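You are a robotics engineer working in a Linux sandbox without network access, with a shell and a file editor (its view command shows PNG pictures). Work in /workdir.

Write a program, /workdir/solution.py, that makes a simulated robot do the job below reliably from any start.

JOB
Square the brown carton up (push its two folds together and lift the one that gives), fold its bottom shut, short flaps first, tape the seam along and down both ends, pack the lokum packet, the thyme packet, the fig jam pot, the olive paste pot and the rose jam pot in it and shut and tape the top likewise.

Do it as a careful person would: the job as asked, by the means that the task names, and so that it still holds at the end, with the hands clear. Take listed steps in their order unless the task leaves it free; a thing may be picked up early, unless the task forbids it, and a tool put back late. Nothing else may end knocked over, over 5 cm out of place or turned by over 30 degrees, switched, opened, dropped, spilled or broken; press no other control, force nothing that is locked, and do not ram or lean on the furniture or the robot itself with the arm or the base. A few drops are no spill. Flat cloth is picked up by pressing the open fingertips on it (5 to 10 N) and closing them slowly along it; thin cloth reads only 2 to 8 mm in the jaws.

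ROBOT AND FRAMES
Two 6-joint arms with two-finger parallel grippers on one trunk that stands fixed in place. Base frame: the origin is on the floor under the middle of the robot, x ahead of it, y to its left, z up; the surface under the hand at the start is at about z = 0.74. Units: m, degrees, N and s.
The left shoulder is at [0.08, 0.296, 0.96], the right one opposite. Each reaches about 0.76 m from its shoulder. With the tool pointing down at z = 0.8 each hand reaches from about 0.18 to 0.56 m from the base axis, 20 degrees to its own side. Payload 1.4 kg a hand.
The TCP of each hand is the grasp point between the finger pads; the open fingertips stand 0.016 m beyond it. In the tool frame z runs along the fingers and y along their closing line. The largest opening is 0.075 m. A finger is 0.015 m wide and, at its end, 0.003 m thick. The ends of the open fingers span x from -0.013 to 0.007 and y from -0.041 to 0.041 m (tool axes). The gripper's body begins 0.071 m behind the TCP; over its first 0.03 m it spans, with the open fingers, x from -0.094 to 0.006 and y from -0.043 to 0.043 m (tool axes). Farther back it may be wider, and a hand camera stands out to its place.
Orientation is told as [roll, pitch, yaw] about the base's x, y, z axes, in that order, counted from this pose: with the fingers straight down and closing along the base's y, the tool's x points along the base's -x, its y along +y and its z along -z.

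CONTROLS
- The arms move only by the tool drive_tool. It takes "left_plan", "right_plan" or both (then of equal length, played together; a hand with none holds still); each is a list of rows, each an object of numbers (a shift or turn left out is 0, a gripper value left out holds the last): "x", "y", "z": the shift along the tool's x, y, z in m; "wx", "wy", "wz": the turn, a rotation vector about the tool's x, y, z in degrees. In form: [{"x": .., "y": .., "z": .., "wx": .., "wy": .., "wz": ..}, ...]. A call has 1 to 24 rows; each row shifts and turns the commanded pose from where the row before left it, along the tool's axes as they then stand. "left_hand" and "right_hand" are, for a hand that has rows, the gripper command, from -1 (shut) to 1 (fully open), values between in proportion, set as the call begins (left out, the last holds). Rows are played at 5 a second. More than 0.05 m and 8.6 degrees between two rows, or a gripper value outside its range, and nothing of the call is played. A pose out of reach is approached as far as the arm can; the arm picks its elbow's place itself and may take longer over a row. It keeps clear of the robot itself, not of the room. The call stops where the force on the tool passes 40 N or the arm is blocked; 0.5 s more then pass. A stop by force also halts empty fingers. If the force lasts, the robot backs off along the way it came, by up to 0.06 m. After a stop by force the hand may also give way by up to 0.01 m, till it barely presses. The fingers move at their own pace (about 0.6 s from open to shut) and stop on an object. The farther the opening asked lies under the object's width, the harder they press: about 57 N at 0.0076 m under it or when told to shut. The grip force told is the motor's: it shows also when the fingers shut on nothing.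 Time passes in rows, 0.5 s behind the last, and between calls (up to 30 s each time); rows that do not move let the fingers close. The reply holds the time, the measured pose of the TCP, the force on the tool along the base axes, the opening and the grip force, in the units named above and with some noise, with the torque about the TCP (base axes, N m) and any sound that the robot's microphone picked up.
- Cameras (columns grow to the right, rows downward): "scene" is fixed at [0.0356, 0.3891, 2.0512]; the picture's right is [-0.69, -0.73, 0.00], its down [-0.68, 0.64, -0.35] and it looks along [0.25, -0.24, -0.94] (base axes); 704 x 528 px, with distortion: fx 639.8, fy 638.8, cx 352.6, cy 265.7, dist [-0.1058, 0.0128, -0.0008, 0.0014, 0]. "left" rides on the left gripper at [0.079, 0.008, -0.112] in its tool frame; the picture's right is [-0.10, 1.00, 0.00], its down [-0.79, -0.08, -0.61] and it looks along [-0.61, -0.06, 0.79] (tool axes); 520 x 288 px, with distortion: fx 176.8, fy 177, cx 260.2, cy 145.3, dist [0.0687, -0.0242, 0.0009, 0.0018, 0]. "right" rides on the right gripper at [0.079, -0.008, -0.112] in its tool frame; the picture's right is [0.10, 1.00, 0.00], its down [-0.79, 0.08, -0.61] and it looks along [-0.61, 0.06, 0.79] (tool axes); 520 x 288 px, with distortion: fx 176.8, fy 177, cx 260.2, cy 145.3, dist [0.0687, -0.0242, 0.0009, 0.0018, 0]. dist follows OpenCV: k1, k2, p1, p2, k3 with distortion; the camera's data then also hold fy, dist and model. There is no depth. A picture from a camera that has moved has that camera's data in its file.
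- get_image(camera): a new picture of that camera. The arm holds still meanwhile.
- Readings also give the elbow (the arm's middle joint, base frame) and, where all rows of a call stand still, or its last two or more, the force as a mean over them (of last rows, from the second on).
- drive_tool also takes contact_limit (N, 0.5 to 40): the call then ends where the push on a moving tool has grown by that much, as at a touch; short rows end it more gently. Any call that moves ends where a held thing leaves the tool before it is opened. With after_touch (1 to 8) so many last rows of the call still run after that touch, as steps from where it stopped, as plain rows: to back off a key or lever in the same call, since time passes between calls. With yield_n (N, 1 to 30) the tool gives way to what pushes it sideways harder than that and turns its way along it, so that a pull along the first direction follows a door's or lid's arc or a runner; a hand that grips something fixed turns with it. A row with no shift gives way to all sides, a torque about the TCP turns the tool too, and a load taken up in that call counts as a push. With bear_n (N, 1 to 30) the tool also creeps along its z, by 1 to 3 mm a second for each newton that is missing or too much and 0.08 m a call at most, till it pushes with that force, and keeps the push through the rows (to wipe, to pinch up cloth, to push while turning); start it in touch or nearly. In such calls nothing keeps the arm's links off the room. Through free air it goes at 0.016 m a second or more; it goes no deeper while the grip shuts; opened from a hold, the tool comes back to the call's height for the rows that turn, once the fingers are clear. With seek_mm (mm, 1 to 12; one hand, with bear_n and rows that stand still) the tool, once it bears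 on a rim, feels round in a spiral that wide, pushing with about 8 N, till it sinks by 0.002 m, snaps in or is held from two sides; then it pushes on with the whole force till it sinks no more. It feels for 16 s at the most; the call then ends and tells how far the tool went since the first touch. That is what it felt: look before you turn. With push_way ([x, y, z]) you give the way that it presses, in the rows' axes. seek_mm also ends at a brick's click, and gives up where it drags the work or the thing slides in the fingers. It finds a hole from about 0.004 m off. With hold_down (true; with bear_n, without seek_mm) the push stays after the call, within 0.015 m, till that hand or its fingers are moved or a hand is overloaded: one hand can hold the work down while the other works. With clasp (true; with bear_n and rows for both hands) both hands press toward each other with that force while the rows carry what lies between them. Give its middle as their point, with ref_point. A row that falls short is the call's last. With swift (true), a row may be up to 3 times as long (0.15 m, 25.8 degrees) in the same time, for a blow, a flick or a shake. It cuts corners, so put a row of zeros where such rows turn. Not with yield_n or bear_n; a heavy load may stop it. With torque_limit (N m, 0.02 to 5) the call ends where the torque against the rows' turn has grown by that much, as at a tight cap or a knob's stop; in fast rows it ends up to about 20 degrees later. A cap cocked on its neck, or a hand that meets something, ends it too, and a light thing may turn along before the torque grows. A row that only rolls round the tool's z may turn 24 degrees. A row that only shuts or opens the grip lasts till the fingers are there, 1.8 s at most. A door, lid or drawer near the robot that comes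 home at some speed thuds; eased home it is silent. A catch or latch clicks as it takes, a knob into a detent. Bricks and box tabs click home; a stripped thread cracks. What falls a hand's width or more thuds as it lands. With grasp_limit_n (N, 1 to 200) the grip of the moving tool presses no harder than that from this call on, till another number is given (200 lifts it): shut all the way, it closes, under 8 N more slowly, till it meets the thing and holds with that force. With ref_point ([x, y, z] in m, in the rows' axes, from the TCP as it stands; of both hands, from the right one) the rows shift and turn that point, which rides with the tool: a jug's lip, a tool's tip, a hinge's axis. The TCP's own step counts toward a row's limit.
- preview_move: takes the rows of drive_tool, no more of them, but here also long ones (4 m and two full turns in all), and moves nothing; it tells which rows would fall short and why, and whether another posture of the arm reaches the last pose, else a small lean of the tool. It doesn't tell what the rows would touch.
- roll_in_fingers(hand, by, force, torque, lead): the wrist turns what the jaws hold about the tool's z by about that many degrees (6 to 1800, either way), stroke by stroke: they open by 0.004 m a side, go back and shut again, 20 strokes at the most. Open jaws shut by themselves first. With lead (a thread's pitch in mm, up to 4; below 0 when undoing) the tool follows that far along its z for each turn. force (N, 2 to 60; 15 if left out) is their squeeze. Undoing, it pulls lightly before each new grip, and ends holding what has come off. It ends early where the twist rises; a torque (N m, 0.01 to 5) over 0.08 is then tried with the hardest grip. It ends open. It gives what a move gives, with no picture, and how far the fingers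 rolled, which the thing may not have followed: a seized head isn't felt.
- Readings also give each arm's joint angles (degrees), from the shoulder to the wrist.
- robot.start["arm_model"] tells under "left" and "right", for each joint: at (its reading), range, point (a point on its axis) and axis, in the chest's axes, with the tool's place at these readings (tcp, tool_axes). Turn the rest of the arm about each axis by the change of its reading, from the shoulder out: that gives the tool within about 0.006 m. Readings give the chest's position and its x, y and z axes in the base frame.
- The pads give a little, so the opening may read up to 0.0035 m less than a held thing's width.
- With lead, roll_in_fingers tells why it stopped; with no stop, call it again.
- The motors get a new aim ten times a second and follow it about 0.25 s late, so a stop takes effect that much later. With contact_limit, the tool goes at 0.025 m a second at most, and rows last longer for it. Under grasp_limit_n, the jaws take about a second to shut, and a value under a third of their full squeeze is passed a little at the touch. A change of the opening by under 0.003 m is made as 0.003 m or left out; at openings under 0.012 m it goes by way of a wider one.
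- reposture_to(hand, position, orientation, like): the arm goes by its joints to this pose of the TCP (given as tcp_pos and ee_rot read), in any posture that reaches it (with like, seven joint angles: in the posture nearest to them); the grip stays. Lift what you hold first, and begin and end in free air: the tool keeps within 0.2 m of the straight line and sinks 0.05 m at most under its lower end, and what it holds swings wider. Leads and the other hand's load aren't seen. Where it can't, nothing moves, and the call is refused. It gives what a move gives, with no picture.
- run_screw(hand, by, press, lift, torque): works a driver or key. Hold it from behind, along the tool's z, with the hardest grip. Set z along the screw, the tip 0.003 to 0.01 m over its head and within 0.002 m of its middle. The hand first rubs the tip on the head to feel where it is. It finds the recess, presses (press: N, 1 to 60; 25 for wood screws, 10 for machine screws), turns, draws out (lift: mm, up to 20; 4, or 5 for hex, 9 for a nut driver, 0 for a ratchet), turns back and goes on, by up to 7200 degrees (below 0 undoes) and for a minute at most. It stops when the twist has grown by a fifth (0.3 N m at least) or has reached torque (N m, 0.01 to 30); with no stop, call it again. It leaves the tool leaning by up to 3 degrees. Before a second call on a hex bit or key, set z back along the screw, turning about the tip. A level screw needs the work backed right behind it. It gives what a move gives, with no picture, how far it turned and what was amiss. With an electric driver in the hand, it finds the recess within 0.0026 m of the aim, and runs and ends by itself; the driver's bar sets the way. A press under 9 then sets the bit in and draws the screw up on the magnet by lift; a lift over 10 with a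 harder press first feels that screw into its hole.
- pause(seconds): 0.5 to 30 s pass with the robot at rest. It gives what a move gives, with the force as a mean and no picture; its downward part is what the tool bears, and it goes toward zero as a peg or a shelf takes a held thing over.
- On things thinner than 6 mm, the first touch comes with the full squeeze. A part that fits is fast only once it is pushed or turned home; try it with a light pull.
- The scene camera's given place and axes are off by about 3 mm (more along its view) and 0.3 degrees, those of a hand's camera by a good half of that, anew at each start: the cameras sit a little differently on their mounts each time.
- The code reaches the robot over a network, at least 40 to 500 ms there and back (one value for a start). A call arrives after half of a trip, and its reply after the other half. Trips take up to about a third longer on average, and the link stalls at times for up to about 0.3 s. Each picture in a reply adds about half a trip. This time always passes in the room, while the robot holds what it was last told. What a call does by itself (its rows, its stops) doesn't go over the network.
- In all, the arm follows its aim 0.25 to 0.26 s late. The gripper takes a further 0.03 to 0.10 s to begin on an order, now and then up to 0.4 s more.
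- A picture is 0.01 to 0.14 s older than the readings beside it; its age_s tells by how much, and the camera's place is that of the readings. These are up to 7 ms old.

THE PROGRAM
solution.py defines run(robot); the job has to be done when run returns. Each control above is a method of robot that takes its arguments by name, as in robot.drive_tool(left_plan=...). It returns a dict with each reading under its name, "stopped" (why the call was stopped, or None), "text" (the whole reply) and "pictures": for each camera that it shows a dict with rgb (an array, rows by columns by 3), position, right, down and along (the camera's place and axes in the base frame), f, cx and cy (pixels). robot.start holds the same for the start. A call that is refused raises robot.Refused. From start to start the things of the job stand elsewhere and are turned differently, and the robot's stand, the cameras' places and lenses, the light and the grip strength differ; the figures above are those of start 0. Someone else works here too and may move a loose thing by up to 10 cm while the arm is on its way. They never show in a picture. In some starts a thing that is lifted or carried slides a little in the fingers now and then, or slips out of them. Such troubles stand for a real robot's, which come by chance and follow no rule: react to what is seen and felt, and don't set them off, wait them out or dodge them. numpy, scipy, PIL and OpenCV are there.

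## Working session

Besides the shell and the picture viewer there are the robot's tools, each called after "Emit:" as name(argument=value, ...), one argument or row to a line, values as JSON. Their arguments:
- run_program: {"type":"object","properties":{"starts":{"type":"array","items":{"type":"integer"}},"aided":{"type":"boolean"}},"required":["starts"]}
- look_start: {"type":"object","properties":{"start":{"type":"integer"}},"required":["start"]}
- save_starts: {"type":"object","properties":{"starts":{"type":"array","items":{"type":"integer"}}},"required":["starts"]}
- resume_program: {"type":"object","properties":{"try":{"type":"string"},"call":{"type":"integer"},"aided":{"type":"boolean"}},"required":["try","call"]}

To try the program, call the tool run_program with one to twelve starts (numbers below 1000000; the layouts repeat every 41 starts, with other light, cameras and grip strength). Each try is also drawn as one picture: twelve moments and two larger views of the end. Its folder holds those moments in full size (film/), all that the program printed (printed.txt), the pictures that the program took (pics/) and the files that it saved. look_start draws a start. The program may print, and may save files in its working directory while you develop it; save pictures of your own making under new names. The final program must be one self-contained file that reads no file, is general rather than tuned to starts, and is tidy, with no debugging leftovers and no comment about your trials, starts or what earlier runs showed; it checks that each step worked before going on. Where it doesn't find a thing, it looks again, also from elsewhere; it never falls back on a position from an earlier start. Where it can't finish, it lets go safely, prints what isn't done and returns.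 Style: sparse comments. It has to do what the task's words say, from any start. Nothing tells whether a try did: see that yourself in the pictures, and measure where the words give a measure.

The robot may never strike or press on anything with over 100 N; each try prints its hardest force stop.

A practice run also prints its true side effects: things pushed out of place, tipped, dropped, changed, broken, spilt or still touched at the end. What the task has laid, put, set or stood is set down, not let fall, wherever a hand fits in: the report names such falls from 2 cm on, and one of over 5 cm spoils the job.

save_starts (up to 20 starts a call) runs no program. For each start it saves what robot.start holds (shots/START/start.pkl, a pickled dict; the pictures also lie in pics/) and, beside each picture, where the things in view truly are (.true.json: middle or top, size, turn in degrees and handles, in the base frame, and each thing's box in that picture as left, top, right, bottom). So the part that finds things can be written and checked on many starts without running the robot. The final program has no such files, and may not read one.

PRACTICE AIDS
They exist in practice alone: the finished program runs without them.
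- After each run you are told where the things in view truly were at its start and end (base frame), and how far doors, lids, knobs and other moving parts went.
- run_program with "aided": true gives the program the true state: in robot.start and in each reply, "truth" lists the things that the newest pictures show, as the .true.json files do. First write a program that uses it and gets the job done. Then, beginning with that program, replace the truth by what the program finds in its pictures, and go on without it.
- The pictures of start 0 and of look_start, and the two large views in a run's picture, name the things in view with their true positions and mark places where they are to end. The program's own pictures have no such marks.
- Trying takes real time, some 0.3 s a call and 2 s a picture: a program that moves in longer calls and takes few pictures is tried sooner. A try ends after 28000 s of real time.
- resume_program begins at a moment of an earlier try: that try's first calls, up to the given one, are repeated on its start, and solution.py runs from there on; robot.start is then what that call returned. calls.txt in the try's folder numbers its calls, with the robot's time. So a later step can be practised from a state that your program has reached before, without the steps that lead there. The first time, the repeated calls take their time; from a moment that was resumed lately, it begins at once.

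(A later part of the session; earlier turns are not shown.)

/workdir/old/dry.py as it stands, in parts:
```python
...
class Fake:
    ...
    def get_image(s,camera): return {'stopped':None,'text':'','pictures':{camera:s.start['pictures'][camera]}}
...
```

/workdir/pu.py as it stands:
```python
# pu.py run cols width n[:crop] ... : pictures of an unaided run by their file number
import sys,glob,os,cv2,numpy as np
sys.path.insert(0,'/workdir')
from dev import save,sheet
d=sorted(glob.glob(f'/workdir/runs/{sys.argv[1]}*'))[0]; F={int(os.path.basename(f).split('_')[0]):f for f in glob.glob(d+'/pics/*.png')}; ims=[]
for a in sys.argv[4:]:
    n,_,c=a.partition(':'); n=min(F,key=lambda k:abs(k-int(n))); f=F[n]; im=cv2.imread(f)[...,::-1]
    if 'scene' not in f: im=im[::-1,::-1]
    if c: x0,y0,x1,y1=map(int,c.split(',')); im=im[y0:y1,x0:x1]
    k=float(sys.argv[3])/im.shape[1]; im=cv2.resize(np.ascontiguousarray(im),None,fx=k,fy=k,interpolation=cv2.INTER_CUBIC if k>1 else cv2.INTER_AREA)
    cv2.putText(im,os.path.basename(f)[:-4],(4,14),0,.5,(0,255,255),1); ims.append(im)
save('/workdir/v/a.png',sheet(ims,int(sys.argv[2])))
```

```bash
cd /workdir && sed -n 1,222p work.py
```

```text
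from room import *

# ---------------------------------------------------------------- moving about and looking round

NOTHING = np.zeros((0, 4))
BENCH = np.array(list(product((0.3, 0.41, 0.52), (-0.22, -0.08, 0.06), (TABLE, TABLE + 0.15))))


def pose_of(aim):
    return aim.pose if isinstance(aim, Aim) else aim


def back(pose, by):
    return pose @ Pose((0, 0, -by))


def across(v, way):
    return v - way * (way @ v) / (way @ way + 1e-9)


def lookouts(hand, mount):
    """Postures to look from, with their cameras' places and axes."""
    rng, found = np.random.default_rng(1), []
    while len(found) < 2500:
        R = leaning(rng.uniform(-180, 180), rng.uniform(0, 75)) @ rz(rng.uniform(-180, 180))
        pose = Pose(rng.uniform((0.2, -0.2, 0.8), (0.62, 0.65, 1.1)) * V(1, SIDE[hand], 1), R)
        q, room = solve(hand, pose)
        if room > 12 and q[2] > 45 and np.linalg.norm((pose @ mount).p - V(0.06, 0.3 * SIDE[hand], 0.96)) > 0.14:
            found.append((q, (pose @ mount).p, (pose @ mount).R))
    return [np.array(column) for column in zip(*found)]


def in_sight(places, frames, points):
    """The share of the points that each hand camera shows past its own fingers."""
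    x, y, z = np.einsum('cpi,cij->jcp', points - places[:, None], frames)
    return ((z > 0.08) & (abs(x) < 1.25 * z) & (y > -0.72 * z) & (y < np.where(abs(x) < 0.55 * z, -0.1, 0.65) * z)).mean(1)


class Worker:
    def __init__(self, robot):
        self.robot, self.rig = robot, Rig(robot)
        self.arms, self.left, self.right = self.rig.arms, self.rig.left, self.rig.right
        self.eyes = Eyes(self.rig)
        self.lookouts = {hand: lookouts(hand, self.eyes.mounts[hand]) for hand in SIDE}
        self.held = {hand: NOTHING for hand in SIDE}
        self.things = {'table': [TOP], 'unknown': [(Pose((0.6, 0, TABLE)), V(0.46, 0.9, 0.07)), (Pose((0.83, -0.15, TABLE)), V(0.3, 0.5, 0.3))]}
        self.places, self.homes, self.taken, self.lost, self.lies = {}, {}, {}, {}, {}
        self.bias, self.led = dict.fromkeys(SIDE, 0), {}
        self.tried, self.failed = Pose(), []
        self.carton, self.or_else, self.ground = None, [], np.ones(GRID.shape[:2])

    def move(self, hand, *aims, **options):
        self.bias[hand] = 0
        self.led.pop(hand, None)
        return self.rig.move(**{hand: list(aims)}, **options)

    def space(self, hand=None, skip=(), more=(), passing=()):
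        """What the hand has to keep clear of, the other arm on its way included; without a hand, the room alone."""
        boxes = [*TRUNK, *more] + [box for name, boxes in self.things.items() if name not in skip for box in boxes]
        boxes += [(on_table(*place), BULK[name]) for name, place in self.places.items() if name not in skip]
        if self.carton and 'carton' not in skip:
            boxes += self.carton.plates()
        others = [np.vstack([self.balls(other, pose_of(aim)) for aim in [self.arms[other].aim, *passing]])
                  for other in SIDE if hand not in (other, None)]
        return Space(boxes, *others)

    def balls(self, hand, pose, width=None):
        arm = self.arms[hand]
        return arm_balls(arm, arm.solve(pose), np.vstack([hand_balls(arm.width if width is None else width), self.held[hand]]))

    def margin(self, hand, aims, width, space):
        """The least of the degrees to the joints' limits and the millimetres to the room, fingertips aside."""
        arm, poses = self.arms[hand], [pose_of(aim) for aim in aims]
        room = min(arm.room(pose) for pose in poses)
        if room < 0:
            return room - 100
        return min(room, min(1000 * np.delete(space.clearance(self.balls(hand, pose, width)), FINGERTIPS).min() + 4 for pose in poses))

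    def choose(self, hand, options, aims, width=0, space=None, cost=lambda option: 0, ample=14):
        """The option whose aims the arm reaches best, or None. One that has just failed counts for less."""
        space, best = space or self.space(skip=['carton']), (-np.inf, None)
        for option in sorted(options, key=cost):
            if ample - cost(option) <= best[0]:
                break
            way = aims(option)
            margin = self.margin(hand, way, width, space)
            worth = min(margin, ample) - cost(option) - 7 * sum((V(*pose_of(way[0]).gap(pose)) < (0.012, 8)).all() for pose in self.failed)
            if margin >= 0 and worth > best[0]:
                best = worth, option
        return best[1]

    def travel(self, hand, goal, width=None, skip=(), margin=0.02):
        """Takes the hand to a pose by a free way; out of a tight place it first backs off."""
        arm, space = self.arms[hand], self.space(hand, skip)
        balls = np.vstack([hand_balls(max(arm.width, width or 0)), self.held[hand]])
        grip = {} if width is None else {hand: width}
        for _ in range(3):
            if arm.astray:
                self.rig.anchor(hand)
            way = find_way(arm, arm.solve(arm.aim.pose), arm.solve(pose_of(goal)), space, balls, margin)
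            if way is None:
                if space.clearance(self.balls(hand, arm.aim.pose)).min() > 0.01:
                    break
                self.move(hand, back(arm.aim.pose, 0.06), speed=0.08)
            elif self.move(hand, *map(arm.forward, way), joints=True, speed=0.12 if hand in self.taken else 0.22, spin=40, grip=grip):
                return
        raise Trouble(f'the {hand} arm finds no free way')

    def approach(self, hand, options, aims, width, look, **how):
        """Goes to the first aim of the best option and looks; anew if the thing has been moved meanwhile."""
        for _ in range(4):
            option = self.choose(hand, options, aims, width, **how)
            if option is None:
                raise Trouble(f'the {hand} hand cannot get there')
            self.tried = start = pose_of(aims(option)[0])
            self.travel(hand, start, width)
            look()
            if (V(*start.gap(pose_of(aims(option)[0]))) < (0.02, 15)).all():
                return option
        raise Trouble('the thing does not stay in its place')

    def reach(self, hand, pose, within=0.0015, speed=0.06):
        """Gets the fingertips to a pose in free air exactly."""
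        self.move(hand, pose, speed=speed, wait=1)
        for _ in range(3):
            if np.linalg.norm(self.arms[hand].tip - pose @ TIP) > within:
                self.rig.settle(hand)

    def follow(self, speed=0.04, drag=0, **ways):
        """Takes the hands through their aims against a drag, and takes out the error across each aim's force."""
        for aims in zip(*ways.values()):
            aims, sent = dict(zip(ways, aims)), {}
            for hand, aim in aims.items():
                step = across(aim.pose @ aim.at - self.led.get(hand, self.arms[hand].aim.pose) @ aim.at, aim.force)
                sent[hand] = Aim(aim.pose + self.bias[hand], aim.force + drag * step / max(np.linalg.norm(step), 0.005), aim.at)
            self.rig.move(**sent, speed=speed, spin=25)
            for hand, aim in aims.items():
                miss = across(aim.pose @ aim.at - self.arms[hand].pose @ aim.at, aim.force)
                self.led[hand], self.bias[hand] = aim.pose, np.clip(self.bias[hand] + 0.6 * miss, -0.015, 0.015)

    def sweep(self, pushes, angles, force, most, braces={}):
        """Takes each hand through its aims push(angle, force), adding the force that it lacks to keep up. A brace holds the carton in place."""
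        def capped(f):
            return f * min(1, most / (np.linalg.norm(f) + 1e-9))

        extra = dict.fromkeys(SIDE, 0)
        for angle in angles:
            aims = {hand: push(angle, force(angle)) for hand, push in pushes.items()}
            for _ in range(3):
                added = {hand: capped(aim.force + extra[hand]) - aim.force for hand, aim in aims.items()}
                counter = -sum(aim.force for aim in aims.values()) * V(0.5, 0.5, 0)
                added.update({hand: capped(counter + extra[hand]) for hand in braces})
                every = {**aims, **braces}
                self.rig.move(**{hand: Aim(aim.pose, aim.force + added[hand]) for hand, aim in every.items()}, speed=0.07)
                extra = {hand: added[hand] + 0.8 * self.arms[hand].lack() for hand in aims}
                extra.update({hand: added[hand] - counter + 0.8 * self.arms[hand].lack(V(1, 1, 0)) * V(1, 1, 0) for hand in braces})
                self.note('sweep', angle, every)
                lag = sum(np.linalg.norm((aim.pose @ TIP - self.arms[hand].tip) * V(1, 1, hand in aims)) for hand, aim in every.items())
                if lag < 0.007 * len(every):
                    break
            if lag > 0.012 + 0.006 * len(every):
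                return False
        return True

    @lru_cache(1)
    def slide_way(self, start, goal, half, skip):
        """Places to slide a thing through, clear of the others."""
        space = self.space(skip=('table', 'carton', *skip))
        outline = box_balls(Pose((0, 0, 0.01)), V(*half[:2], 0.001), 0.012)
        start, goal = V(*start), V(*goal[:2], start[2] + wrap(goal[2] - start[2]))
        ways = []
        for dx, dy, share in product((0, -0.03, 0.03, -0.06, 0.06), (0, -0.03, 0.03, -0.06, 0.06), (0.5, 0.15, 0.85)):
            middle = start + (goal - start) * V(0.5, 0.5, share) + V(dx, dy, 0)
            way = np.vstack([np.linspace(start, middle, 4), np.linspace(middle, goal, 4)[1:]])
            gaps = [space.clearance(placed(on_table(*place), outline)).min() for place in way]
            ways.append((np.minimum(gaps, 0.01).sum() - 0.05 * np.hypot(dx, dy) - 0.002 * abs(share - 0.5), way))
        return max(ways, key=lambda entry: entry[0])[1]

    def watch(self, hand, points, distance=0.33, unlike=(), facing=Z, screen=None):
        """Takes the hand to where its camera shows the points and the arm doesn't hide them from above."""
        arm, space = self.arms[hand], self.space(hand)
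        joints, places, frames = self.lookouts[hand]
        ways = points.mean(0) - places
        far = np.linalg.norm(ways, axis=1)
        score = (in_sight(places, frames, points) - 3 * abs(far - distance) + 1.5 * np.minimum(-ways @ facing / far, 0.6)
                 - 0.002 * np.abs(joints - arm.joints).max(1) + 1.5 * np.minimum(SIDE[hand] * -ways[:, 1], 0.1))
        for place in unlike:
            score += 3 * np.minimum(np.linalg.norm(places - place, axis=1), 0.2)
        best = (-np.inf, None)
        for k in np.argsort(-score):
            if score[k] < best[0]:
                break
            balls = arm_balls(arm, joints[k], hand_balls(0))
            if space.clearance(balls).min() > 0.05:
                best = max(best, (score[k] - self.hidden(balls, points) - (2 * screen.hide(places[k], points).mean() if screen else 0), k))
        if best[1] is None:
            raise Trouble(f'the {hand} hand has no place to look from')
        self.travel(hand, arm.forward(joints[best[1]]), 0)

    def camera_place(self, hand):
        return self.eyes.place(hand, self.arms[hand].joints).p

    def views(self, *cameras):
        return [self.eyes.view(camera) for camera in cameras or ('scene', 'left', 'right')]

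    def hidden(self, balls, points):
        """The share of the points that the balls hide from the scene camera."""
        rays = (points - self.eyes.scene.p) / np.linalg.norm(points - self.eyes.scene.p, axis=1, keepdims=True)
        return (np.linalg.norm(np.cross((balls[:, :3] - self.eyes.scene.p)[:, None], rays), axis=2) < balls[:, 3:] + 0.015).any(0).mean()

    def park(self, hand):
        """Takes the hand aside, where the arm hides the work least."""
        swings = SIDE[hand] * V(55, 75, 95, 115)
        poses = [Pose(self.arms[hand].foot + rz(swing) @ V(0.3, 0, 0.04), leaning(swing, 15)) for swing in swings]
        costs = [self.hidden(self.balls(hand, pose, 0), BENCH) for pose in poses] + 0.003 * abs(swings)
        self.travel(hand, poses[np.argmin(costs)], None if hand in self.taken else 0, margin=0.03)

    def tour(self, hand, marks, count=12):
        """Views of the marks from postures as unlike as can be."""
        arm, space = self.arms[hand], self.space(hand)
        joints, places, frames = self.lookouts[hand]
        share = [in_sight(places, frames, points) for points in marks]
```

```bash
cd /workdir && python pu.py 096_start6015 4 440 483:300,230,560,430 484 485 497 502:300,230,560,430 503 518:300,230,560,430 519 520 523:300,230,560,430 524 525 540 554:300,230,560,430 555 556; python - <<'EOF'
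import cv2
print(cv2.imread('/workdir/runs/096_start6015/pics/483_scene.png').shape)
EOF
```

```text
(528, 704, 3)
```

View /workdir/v/a.png

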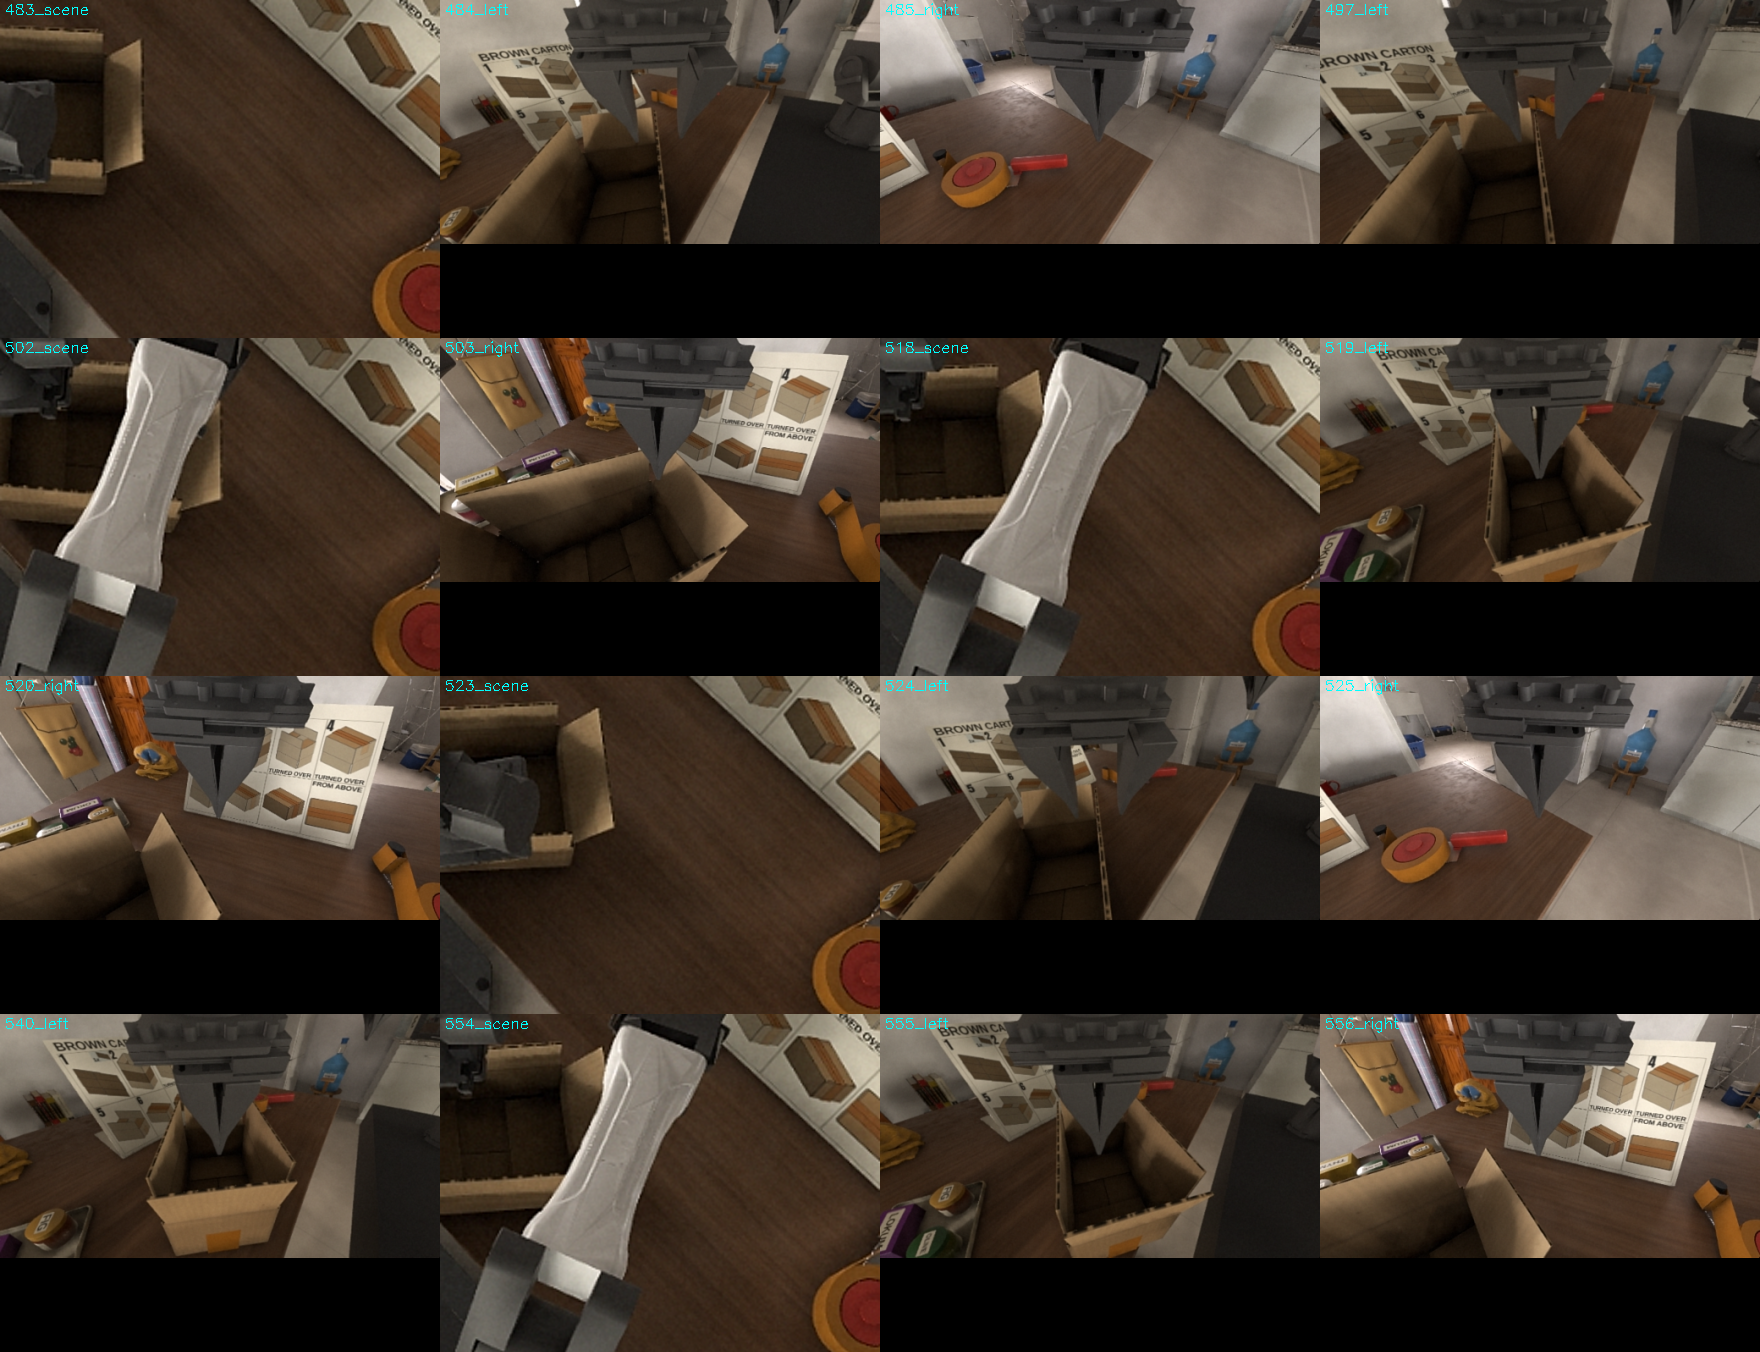

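```bash
cd /workdir && ls runs/096_start6015/pics | grep png | sort -n | awk -F_ '$1>425 && $1<483' | tr '\n' ' ' | sed 's/.png//g'; echo; grep -h 'see splay' runs/08[1-7]*/log.txt | awk 'NR%3==0' | cut -c1-100 | head -70; grep -A14 -m1 'swp -10' runs/087_start43/log.txt
```

```text
427_scene 428_left 430_scene 431_right 442_scene 443_left 444_right 448_scene 449_left 450_right 461_scene 462_left 464_scene 465_left 467_scene 468_right 478_scene 479_left 480_right 
#471 see splay s(384 -28 44.8) 93 -1,-39,1,-39 err [1, 0] [-0. -1.]  
#487 see splay s(389 -33 43.0) 93 -2,-41,1,-37 err [-3, -1] [ 0. -0.]  
#487 see splay s(368 -50 41.4) 93 -1,-38,0,-37 err [0, 1] [ 0. -0.]  
#454 see splay s(371 -45 41.9) 93 -1,-40,1,-41 err [-5, -1] [-0. -0.]  
#476 see splay s(359 -42 42.3) 93 -1,-37,1,-40 err [4, -2] [-0.  0.]  
#454 see splay s(360 -48 41.9) 93 -1,-39,1,-39 err [8, 1] [ 0. -1.]  
#521 see splay s(392 -30 44.7) 93 -1,-38,1,-38 err [-5, 0] [ 0. -1.]  
#484 see splay s(389 -29 43.6) 93 -1,-41,1,-38 err [2, -1] [-0. -0.]  
#529 see splay s(390 -29 46.5) 93 -0,-38,1,-39 err [-1, 4] [ 0. -0.]  
#479 see splay s(370 -44 41.0) 93 -1,-38,1,-38 err [0, -4] [-0. -0.]  
#483 see splay s(372 -45 41.0) 93 -1,-39,1,-37 err [-2, -3] [ 0. -0.]  
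#489 see splay s(364 -46 41.2) 93 -1,-37,1,-39 err [3, -2] [-0. -1.]  
#495 see splay s(371 -48 40.5) 93 -1,-40,1,-40 err [-3, 3] [0. 0.]  
#556 see splay s(368 -45 42.1) 93 -1,-41,1,-38 err [2, -4] [-1.  1.]  
#471 see splay s(369 -48 40.6) 93 -1,-39,1,-37 err [-1, -2] [0. 0.]  
#469 see splay s(371 -50 41.1) 93 -1,-38,1,-40 err [-1, -2] [ 0. -0.]  
#498 see splay s(363 -45 41.4) 93 -1,-41,1,-39 err [3, 0] [-0. -0.]  
#540 see splay s(370 -50 40.7) 93 -1,-36,1,-36 err [1, -1] [0. 0.]  
#455 see splay s(361 -45 41.3) 93 -1,-38,1,-39 err [3, -1] [-0. -0.]  
#509 see splay s(367 -45 42.1) 93 -1,-40,1,-39 err [-3, 0] [ 0. -0.]  
#477 see splay s(372 -49 40.6) 93 -1,-37,1,-42 err [-3, 1] [ 0. -1.]  
#547 see splay s(392 -35 42.8) 93 -1,-39,1,-38 err [-3, 3] [-1.  0.]  
#566 see splay s(363 -47 41.4) 93 -1,-40,1,-37 err [7, -2] [-1. -1.]  
#572 see splay s(388 -31 44.5) 93 -1,-41,1,-39 err [1, 0] [-0. -0.]  
#430 see splay s(361 -47 41.1) 93 -1,-40,1,-39 err [7, 0] [ 0. -0.]  
#462 see splay s(367 -48 40.9) 93 -1,-38,1,-40 err [4, -2] [-1. -0.]  
#488 see splay s(387 -39 42.9) 93 -1,-40,1,-41 err [-8, 0] [0. 0.]  
#481 see splay s(372 -45 40.8) 93 -2,-40,1,-40 err [-1, -3] [ 0. -0.]  
#510 see splay s(384 -34 43.1) 93 -1,-40,1,-39 err [-7, -1] [-0. -1.]  
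#533 see splay s(391 -31 44.2) 93 -1,-37,1,-37 err [3, 4] [-0.  0.]  
#533 see splay s(392 -30 44.7) 93 -1,-38,1,-37 err [2, 4] [-0. -0.]  
#565 see splay s(369 -48 41.2) 93 -1,-39,1,-40 err [-3, -2] [-0. -0.]  
#463 see splay s(371 -40 40.8) 93 -1,-39,1,-38 err [-4, -2] [ 0. -1.]  
#486 see splay s(364 -45 42.3) 93 -1,-40,1,-41 err [-3, 1] [-0. -0.]  
#489 see splay s(363 -47 41.4) 93 -1,-38,1,-40 err [4, 0] [-0. -1.]  
#507 see splay s(365 -43 40.9) 93 -1,-37,1,-38 err [4, -3] [0. 0.]  
#506 see splay s(366 -49 40.5) 93 -1,-40,1,-41 err [-2, 1] [ 0. -0.]  
#532 see splay s(387 -29 45.0) 93 -1,-38,1,-37 err [4, 2] [-0.  0.]  
#556 swp -10 l[0,-2,0][0,1,0] r[3,1,0][0,-1,0] gap (91, 29, 28)
#557 swp -25 l[0,-8,3][0,3,-1] r[3,2,2][0,-3,-1] gap (106, 29, 28)
#558 swp -40 l[-2,-10,1][0,4,-3] r[3,0,1][-1,-3,-2] gap (114, 29, 28)
#559 swp -55 l[-1,1,-1][0,4,-3] r[3,-1,-1][-1,-3,-3] gap (119, 29, 28)
#560 swp -70 l[-1,2,-3][0,3,-4] r[2,0,-1][-1,-2,-4] gap (113, 29, 28)
#565 see splay s(369 -48 41.2) 93 -1,-39,1,-40 err [-3, -2] [-0. -0.]  
#569 loc lokum (513 243 -60.0) err (-3 1 -2.0)  
#569 opt pack_good [180, 15]
#574   w l 0.0455 12.1 [520, 224, 824] 4
#574 MISSLOT 1
#575   w l 0.0455 12.5 [381, -82, 965] 24
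#577 see stow s(369 -48 41.2) 93 -1,-39,1,-40 err [-3, -1] [0. 0.]  
#578   w l 0.0455 12.0 [381, -51, 828] 10
#579   w l 0.0455 12.2 [381, -51, 828] 2
#580   w l 0.0455 11.2 [381, -49, 826] 2
```

```bash
cd /workdir && sed -n 150,405p core.py
```

```text
    return chain(hand, q)[0]


def solve(hand, pose):
    """The joint angles for a pose, and the degrees left to the nearest limit."""
    s = SIDE[hand]
    w = pose.p - pose.R @ WRIST_TO_TCP - V(0.06, 0.3 * s, 0.96)
    swing = heading(w)
    M = rz(-swing) @ pose.R @ DOWN
    pitch = np.degrees(np.arctan2(M[0, 2], M[2, 2]))
    lean = -np.degrees(np.arcsin(np.clip(M[1, 2], -1, 1)))
    roll = np.degrees(np.arctan2(M[1, 0], M[1, 1]))
    r = np.hypot(w[0], w[1]) - 0.02 + 0.074 * sind(pitch)
    h = w[2] + 0.074 * cosd(pitch)
    d, fore = np.hypot(r, h), np.linalg.norm(FORE)

    def corner(a, b, c):
        return np.degrees(np.arccos(np.clip((a * a + b * b - c * c) / (2 * a * b), -1, 1)))

    elbow = 180 - corner(UPPER, fore, d) + heading(FORE[[0, 2]])
    shoulder = np.degrees(np.arctan2(r, h)) - corner(UPPER, d, fore)
    q = V(-s * swing, shoulder, elbow, wrap(pitch + 180 - shoulder - elbow), 90 + s * lean, s * roll)
    return q, min((q - LOW).min(), (HIGH - q).min(), (0.509 - d) * 500)


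def torques(hand, q, force, at=TIP):
    pose, points, spins = chain(hand, q)
    return np.cross(spins, pose @ at - points) @ force


def own_weight(hand, q):
    pose, points, spins = chain(hand, q)
    centres = np.vstack([(points[1:4] + points[2:5]) / 2, points[4], pose @ V(-0.04, 0, -0.09)])
    levers = centres[:, None] - points
    return WEIGHTS @ (np.tri(5, 6, 1) * (spins[:, 1] * levers[..., 0] - spins[:, 0] * levers[..., 1]))


class Aim:
    """A true pose of the tool, with the force that its point `at` is to exert."""

    def __init__(self, pose, force=(0, 0, 0), at=TIP):
        self.pose, self.force, self.at = pose, np.array(force, float), at


class Arm:
    astray, carries = False, 0

    def __init__(self, hand):
        self.hand = hand
        self.errors = np.zeros(len(ARM_SPREAD))
        self.foot = V(0.06, 0.3 * SIDE[hand], 0.96)
        self.base = Pose()
        self.q = self.load = None
        self.lag = np.zeros(6)
        self.aim = Aim(Pose())

    def calibrate(self, errors):
        self.errors = errors
        self.base = Pose(self.foot + errors[8:11], turn([*errors[6:8], 0])) @ Pose(-self.foot)

    def read(self, reply):
        rot = Rotation.from_euler('xyz', reply[self.hand + '_ee_rot'], degrees=True).as_matrix()
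        self.said = Pose(reply[self.hand + '_tcp_pos'], rot @ DOWN)
        q = np.delete(np.array(reply[self.hand + '_joint angles'], float), 2)
        if self.q is not None:
            self.lag = np.clip(self.lag + q - self.q, -LAG, LAG)
        self.q = q
        self.width = reply[self.hand + '_gripper_width']
        self.felt = np.array(reply[self.hand + '_ft_force'])
        self.grips = self.width > 0.001 and reply[self.hand + '_grip_force'] > 3

    def solve(self, pose):
        return solve(self.hand, self.base.inv() @ pose)[0]

    def forward(self, q):
        return self.base @ forward(self.hand, q)

    def effort(self, q, aim):
        """The joints' torques for the aim's force and for what the hand holds."""
        torque = torques(self.hand, q, aim.force, aim.at)
        return torque + torques(self.hand, q, self.load[0] * Z, self.load[1]) if self.load else torque

    def give(self, q, effort):
        """How far the links stand off the motors under load."""
        torque = own_weight(self.hand, q) - effort
        return FLEX * torque + PLAY * np.tanh(torque / 0.1)

    @property
    def joints(self):
        return self.q + self.errors[:6] - self.lag + self.give(self.q, self.effort(self.q, self.aim))

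    @property
    def pose(self):
        return self.forward(self.joints)

    @property
    def tip(self):
        return self.pose @ TIP

    def rebase(self):
        """Takes the present pose as the aim."""
        self.aim = Aim(Pose())
        self.aim = Aim(self.pose)
        self.wanted = self.q.copy()

    def restart(self):
        self.rebase()
        self.sent, self.astray = self.said, False
        self.drag, self.trim = np.zeros((2, 6))

    def lack(self, along=1):
        """The force that the hand still lacks to be at its aim."""
        pose, points, spins = chain(self.hand, self.joints)
        J = np.cross(spins, pose @ self.aim.at - points)
        miss = self.aim.pose @ self.aim.at - self.pose @ self.aim.at
        return np.linalg.solve(J.T @ (J / STIFFNESS[:, None]) + 3e-4 * np.eye(3), miss * along)

    def command(self, aim, wanted, drag):
        """The motors' pose for an aim: offsets, friction and give are allowed for."""
        true = self.solve(aim.pose)
        effort = self.effort(true, aim)
        q = true - self.errors[:6] - self.give(true, effort)
        drag = np.clip(drag + 2 * (q - wanted), -FRICTION, FRICTION)
        motors = np.clip(q + drag + self.trim + np.degrees(effort / STIFFNESS), LOW + 0.5, HIGH - 0.5)
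        motors[2] = max(motors[2], 31)
        return forward(self.hand, motors), q, drag

    def room(self, pose):
        """Degrees left to the nearest limit."""
        q, room = solve(self.hand, self.base.inv() @ pose)
        q = q - self.errors[:6]
        return min(room + 3, (q - LOW).min(), (HIGH - q).min(), (q[2] - 31) / 2)


def row(a, b):
    step = a.inv() @ b
    return dict(zip(('x', 'y', 'z', 'wx', 'wy', 'wz'), map(float, np.r_[step.p, turn_of(step.R)])))


class Rig:
    def __init__(self, robot):
        self.robot = robot
        self.arms = {hand: Arm(hand) for hand in SIDE}
        self.left, self.right = self.arms['left'], self.arms['right']
        self.take(robot.start)
        for arm in self.arms.values():
            arm.restart()

    def take(self, reply):
        self.reply = reply
        for arm in self.arms.values():
            arm.read(reply)

    def between(self, hand, a, b, t, joints):
        if joints:
            arm = self.arms[hand]
            pose = arm.forward((1 - t) * arm.solve(a.pose) + t * arm.solve(b.pose))
        else:
            pose = a.pose.toward(b.pose, t)
        return Aim(pose, a.force + t * (b.force - a.force), b.at if b.force.any() else a.at)

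    def move(self, left=None, right=None, speed=0.15, spin=35, joints=False, wait=0, grip=None, **options):
        """Takes the hands through their aims, both in step. False if the robot stopped short."""
        ways = {hand: [a if isinstance(a, Aim) else Aim(a) for a in (way if isinstance(way, list) else [way])]
                for hand, way in (('left', left), ('right', right)) if way is not None}
        state = {hand: (self.arms[hand].aim, self.arms[hand].sent, self.arms[hand].wanted, self.arms[hand].drag)
                 for hand in ways}
        firsts = {hand: self.arms[hand].command(aim, *rest)[0] for hand, (aim, _, *rest) in state.items()}
        steps, count = [], int(max(max(state[hand][1].gap(first) / V(0.015, 3)) for hand, first in firsts.items()))
        for todo in range(count, 0, -1):
            new = {hand: (aim, sent.toward(firsts[hand], 1 / todo), *rest) for hand, (aim, sent, *rest) in state.items()}
            steps.append(({hand: row(state[hand][1], new[hand][1]) for hand in ways}, new))
            state = new
        for k in range(len(next(iter(ways.values())))):
            count = 1
            for hand, way in ways.items():
                shift, angle = state[hand][0].pose.gap(way[k].pose)
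                push = np.linalg.norm(state[hand][0].force - way[k].force)
                count = max(count, int(np.ceil(max(5 * shift / speed, 5 * angle / spin, push / 3) - 1e-6)))
            for _ in range(12):
                now, part = state, []
                for i in range(1, count + 1):
                    new = {}
                    for hand, way in ways.items():
                        aim = self.between(hand, state[hand][0], way[k], i / count, joints)
                        new[hand] = (aim,) + self.arms[hand].command(aim, *now[hand][2:])
                    part.append(({hand: row(now[hand][1], new[hand][1]) for hand in ways}, new))
                    worst = max(max(now[hand][1].gap(new[hand][1]) / V(0.048, 8.4)) for hand in ways)
                    now = new
                    if worst > 1:
                        break
                else:
                    break
                count = int(count * 1.3) + 1
            else:
                raise Trouble('the arm has no way there')
            steps += part
            state = now
        steps += [({hand: {'x': 0.0} for hand in ways}, state)] * wait
        size = int(np.ceil(len(steps) / np.ceil(len(steps) / 24)))
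        for first in range(0, len(steps), size):
            part = steps[first:first + size]
            call = {hand + '_plan': [rows[hand] for rows, _ in part] for hand in ways}
            call.update({hand + '_hand': float(np.clip(width / 0.0375 - 1, -1, 1)) for hand, width in (grip or {}).items()})
            self.take(self.robot.drive_tool(**call, **options))
            if self.reply['stopped']:
                for hand in ways:
                    self.arms[hand].restart()
                if 'left the tool' in self.reply['stopped']:
                    raise Slipped('what the hand held has slipped out')
                return False
            short = re.findall(r'(left|right) hand out of reach\D*(\d+).*?short by ([\d.]+) m and ([\d.]+)', self.reply['text'])
            for hand in ways:
                arm = self.arms[hand]
                for _, played in part[:int(short[0][1])] if short else part:
                    before = arm.sent
                    arm.aim, arm.sent, arm.wanted, arm.drag = played[hand]
                for name, _, shift, angle in short:
                    if name == hand:
                        length, turned = arm.sent.gap(before)
                        arm.sent = arm.sent.toward(before, min(1, (float(shift) + 0.003 * float(angle)) / (length + 0.003 * turned + 1e-9)))
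                        arm.astray = True
            if any(self.arms[hand].width < 0.5 * self.arms[hand].carries for hand in ways):
                raise Slipped('what the hand held has slipped out')
            if short:
                return False
        return True

    def anchor(self, hand):
        """In free air: makes the motors' aim known again after a row fell short."""
        arm = self.arms[hand]
        pose = arm.said
        rot = Rotation.from_matrix(pose.R @ DOWN).as_euler('xyz', degrees=True)
        try:
            self.take(self.robot.reposture_to(hand=hand, position=pose.p.tolist(), orientation=rot.tolist(),
                                              like=np.insert(arm.q, 2, 0).tolist()))
        except self.robot.Refused:
            return
        arm.restart()
        arm.sent = pose

    def jaws(self, hand, width, force=None):
        options = {} if force is None else {'grasp_limit_n': force}
        self.move(**{hand: self.arms[hand].aim}, wait=3 if force is None else 6, grip={hand: width}, **options)
        return self.arms[hand].width

    def settle(self, *hands):
        """In free air: takes out what is left of the joints' error."""
        for hand in hands:
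            arm = self.arms[hand]
            error = arm.wanted - arm.q
            far = np.abs(error) > 0.15
            same = np.sign(error) == np.sign(arm.drag)
            arm.trim = np.clip(arm.trim + np.where(far & same, error, 0.5 * error * far), -1.5, 1.5)
            arm.drag = np.where(far, np.sign(error) * FRICTION, arm.drag)
        self.move(**{hand: self.arms[hand].aim for hand in hands}, wait=1)
```

```bash
cd /workdir && python pu.py 096_start6015 4 440 442:170,150,500,400 443 448:170,150,500,400 449 461:170,150,500,400 462 464:170,150,500,400 465 467:170,150,500,400 468 478:170,150,500,400 479 480 483:170,150,500,400; sed -n 425,450p runs/096_start6015/calls.txt | tr '\n' '|'
```

```text
425 723.1 s drive_tool|426 723.9 s drive_tool|427 726.4 s drive_tool|428 727.6 s drive_tool|429 727.7 s get_image|430 727.9 s get_image|431 729.4 s drive_tool|432 729.5 s get_image|433 729.7 s get_image|434 733.7 s drive_tool|435 733.8 s get_image|436 734.0 s get_image|437 735.9 s drive_tool|438 736.7 s drive_tool|439 737.5 s drive_tool|440 738.4 s drive_tool|441 739.2 s drive_tool|442 740.1 s drive_tool|443 741.1 s drive_tool|444 747.7 s pause|445 749.7 s drive_tool|446 749.8 s get_image|447 750.0 s get_image|448 750.2 s get_image|449 757.5 s drive_tool|450 758.8 s drive_tool|
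```

View /workdir/v/a.png

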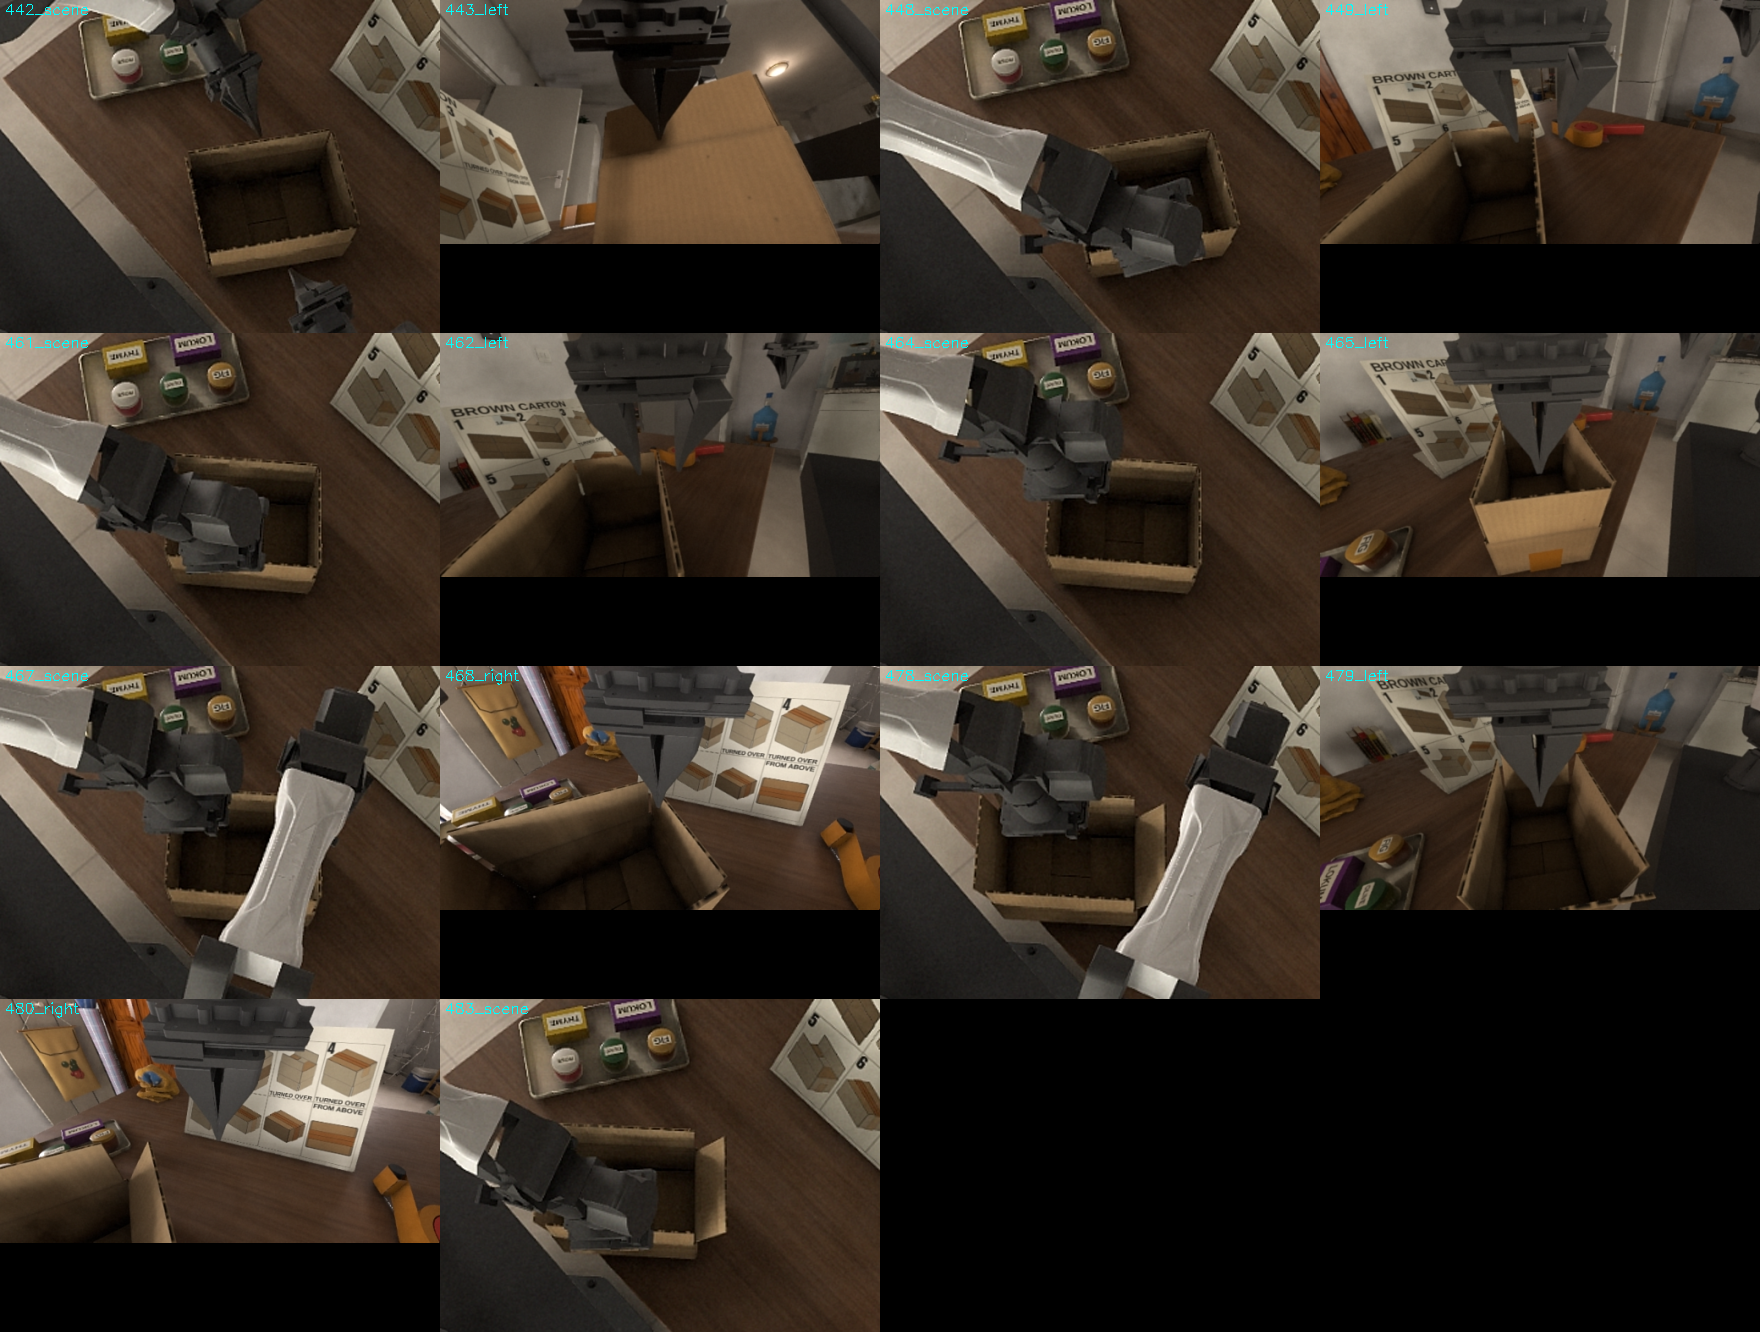

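```bash
cd /workdir
cat > t/probe.py <<'EOF'
def run(robot):
    s=robot.start
    print(s['time'],s['right_tcp_pos'],s['right_ee_rot'],s['right_ft_force'],s['right_gripper_width'],s['left_tcp_pos'],[l for l in s['text'].split('\n') if 'heard' in l or 'short' in l or 'stop' in l])
    for c in ('scene','left','right'): robot.get_image(camera=c)
EOF
cp t/probe.py solution.py
```

```text
(no output)
```

Emit:
resume_program(
  try="096_start5044",
  call=343,
  aided=true,
)

```text
start 5044: the program ran to its end; ended at 693 s after 3 calls; force stops 0; side effects: w gifts was pushed out of place; w carton front bottom is still touched; w gun is still touched; picture: runs/097_start5044/film.png
truly, at the start (base frame, m): lokum packet middle [0.367, 0.141, 0.759], turned -13.0 degrees; brown carton inside top [0.353, -0.155, 0.813], turned -151.0 degrees; thyme packet middle [0.484, 0.113, 0.761], turned -13.0 degrees; fig jam pot middle [0.356, 0.224, 0.765], turned -13.0 degrees; olive paste pot middle [0.434, 0.205, 0.765], turned -13.0 degrees; rose jam pot middle [0.512, 0.187, 0.765], turned -13.0 degrees; brown carton left bottom flap middle [0.361, -0.108, 0.748], turned to 0.0 degrees (shut 90.0, open 0.0); brown carton front bottom flap middle [0.333, -0.119, 0.742], turned to 0.0 degrees (shut 90.0, open 0.0); brown carton left wall middle [0.401, -0.179, 0.748], turned to 2.0 degrees (shut 90.0, open 0.0); brown carton back bottom flap middle [0.211, -0.188, 0.751], turned to 0.0 degrees (shut 90.0, open 0.0); brown carton back wall middle [0.253, -0.263, 0.751], turned to 178.0 degrees (shut 90.0, open 0.0); brown carton right bottom flap middle [0.187, -0.206, 0.744], turned to -0.0 degrees (shut 90.0, open 0.0); brown carton left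 top flap middle [0.442, -0.251, 0.748], turned to 0.0 degrees (shut 90.0, open 0.0); brown carton right wall middle [0.227, -0.278, 0.744], turned to 2.0 degrees (shut 90.0, open 0.0); cream gift tray middle [0.44, 0.165, 0.746], turned -13.0 degrees; brown carton front top flap middle [0.418, -0.269, 0.742], turned to 0.0 degrees (shut 90.0, open 0.0)
truly, at the end (base frame, m): brown carton middle [0.379, -0.146, 0.861], turned -36.0 degrees; lokum packet middle [0.365, 0.236, 0.759], turned -17.0 degrees; brown carton inside top [0.421, -0.088, 0.906], turned -36.0 degrees; fig jam pot middle [0.359, 0.319, 0.765], turned -17.0 degrees; olive paste pot middle [0.435, 0.296, 0.765], turned -17.0 degrees; rose jam pot middle [0.512, 0.273, 0.765], turned -17.0 degrees; brown carton left bottom flap middle [0.369, -0.053, 0.908], turned to 90.0 degrees (shut 90.0, open 0.0); red tape gun middle [0.488, -0.129, 1.075], turned -2.0 degrees; brown carton front bottom flap middle [0.396, -0.123, 0.933], turned to 55.0 degrees (shut 90.0, open 0.0); brown carton left wall middle [0.341, -0.03, 0.861], turned to 87.2 degrees (shut 90.0, open 0.0); brown carton back bottom flap middle [0.447, -0.063, 0.912], turned to 90.3 degrees (shut 90.0, open 0.0); brown carton back wall middle [0.468, -0.034, 0.861], turned to 92.8 degrees (shut 90.0, open 0.0); brown carton right bottom flap middle [0.478, -0.128, 0.908], turned to 90.0 degrees (shut 90.0, open 0.0); brown carton left top flap middle [0.341, -0.03, 0.779], turned to 0.0 degrees (shut 90.0, open 0.0); brown carton right wall middle [0.506, -0.15, 0.861], turned to 87.2 degrees (shut 90.0, open 0.0); brown carton front top flap middle [0.379, -0.146, 0.775], turned to 1.0 degrees (shut 90.0, open 0.0)
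truly, parts that move: brown carton left bottom flap turns from 90 (shut) to 0 (open) degrees: 0 at the start, 0 to 145.9 on the way, 90 at the end; brown carton front bottom flap turns from 90 (shut) to 0 (open) degrees: 0 at the start, -3.5 to 89.9 on the way, 55 at the end; brown carton left wall turns from 90 (shut) to 0 (open) degrees: 2 at the start, 2 to 116.9 on the way, 87.2 at the end; brown carton back bottom flap turns from 90 (shut) to 0 (open) degrees: 0 at the start, -2.4 to 90.6 on the way, 90.3 at the end; brown carton back wall turns from 90 (shut) to 0 (open) degrees: 178 at the start, 63.1 to 178 on the way, 92.8 at the end; brown carton right bottom flap turns from 90 (shut) to 0 (open) degrees: -0 at the start, -0 to 137.4 on the way, 90 at the end; brown carton left top flap turns from 90 (shut) to 0 (open) degrees: 0 at the start, 0 to 0 on the way, 0 at the end; brown carton right wall turns from 90 (shut) to 0 (open) degrees: 2 at the start, 2 to 116.9 on the way, 87.2 at the end
691.0 [0.462, -0.1153, 1.123] [-49.9, -69.6, 104.9] [2.3, -1.3, 5.5] 0.0217 [0.3565, -0.0539, 0.9594] []
```

```bash
cd /workdir; ls runs | tail -2; ls runs/097*/pics
```

```text
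096_start6062
097_start5044
391_scene.json
391_scene.png
392_left.json
392_left.png
393_right.json
393_right.png
```

```bash
cd /workdir && cp old/solution_089.py solution.py; python pu.py 097_start5044 2 880 391:200,60,560,330 392 393; sed -n 325,350p runs/096_start5044/calls.txt | tr '\n' '|'; echo; grep -A42 -m1 'note seat' runs/087_start43/log.txt | grep -v '  w ' | cut -c1-150
```

```text
325 658.6 s drive_tool|326 659.0 s get_image|327 659.6 s get_image|328 664.3 s drive_tool|329 668.3 s drive_tool|330 668.7 s get_image|331 671.2 s drive_tool|332 673.4 s drive_tool|333 674.6 s drive_tool|334 676.1 s drive_tool|335 677.3 s drive_tool|336 678.3 s drive_tool|337 680.0 s drive_tool|338 681.8 s drive_tool|339 683.5 s drive_tool|340 684.7 s drive_tool|341 686.8 s drive_tool|342 689.0 s drive_tool|343 691.0 s drive_tool|344 693.0 s drive_tool|345 695.5 s drive_tool|346 698.1 s drive_tool|347 699.3 s drive_tool|348 700.3 s drive_tool|349 702.9 s drive_tool|350 705.5 s drive_tool|
#417 note seat 3.0 0.0 -2.3
#421 note gun wall 7.0 -115.9 roller [2, -116, 111] off [3, 4, -3] o(431 -81 55.4) 87 90,90,90,90
#422 roll [-116, 123] [-1, -114, 119] [0, 3] [5. 0.] 0
#423   TXT heard: rip
#423 roll [-116, 142] [-2, -114, 137] [0, 6] [5. 0.] 1
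#424 roll [-116, 154] [-1, -115, 150] [0, 7] [5. 0.] 0
#425 roll [-116, 159] [0, -114, 157] [0, 9] [5. 0.] 0
#428 roll [-91, 187] [2, -78, 188] [-8, 0] [1. 0.] 0
#429   TXT heard: rip
#429 roll [-86, 183] [1, -77, 188] [-14, 0] [ 2.  -5.5] 1
#430 roll [-72, 184] [1, -68, 188] [-16, 0] [ 2. -7.] 0
#431   TXT heard: rip
#431 roll [-54, 186] [1, -58, 188] [-14, 0] [ 2.  -7.5] 1
#433 note gun top roller [1, -58, 188] off [4, 3, -4] o(431 -81 55.4) 87 90,90,90,90
#436   TXT heard: rip
#436 roll [-20, 188] [0, -26, 188] [-10, 0] [ 1.5 -8. ] 1
#437   TXT heard: rip
#437 roll [20, 188] [2, 18, 187] [-9, 0] [ 1.5 -8. ] 1
#438   TXT heard: rip
#438 roll [55, 187] [4, 52, 186] [-7, 0] [ 1.5 -7.5] 1
#439   TXT heard: rip
#439 roll [80, 186] [0, 79, 185] [-7, 0] [ 1.5 -6.5] 1
#443 note gun end roller [0, 79, 185] off [5, -3, -5] o(431 -81 55.4) 87 90,90,90,90
```

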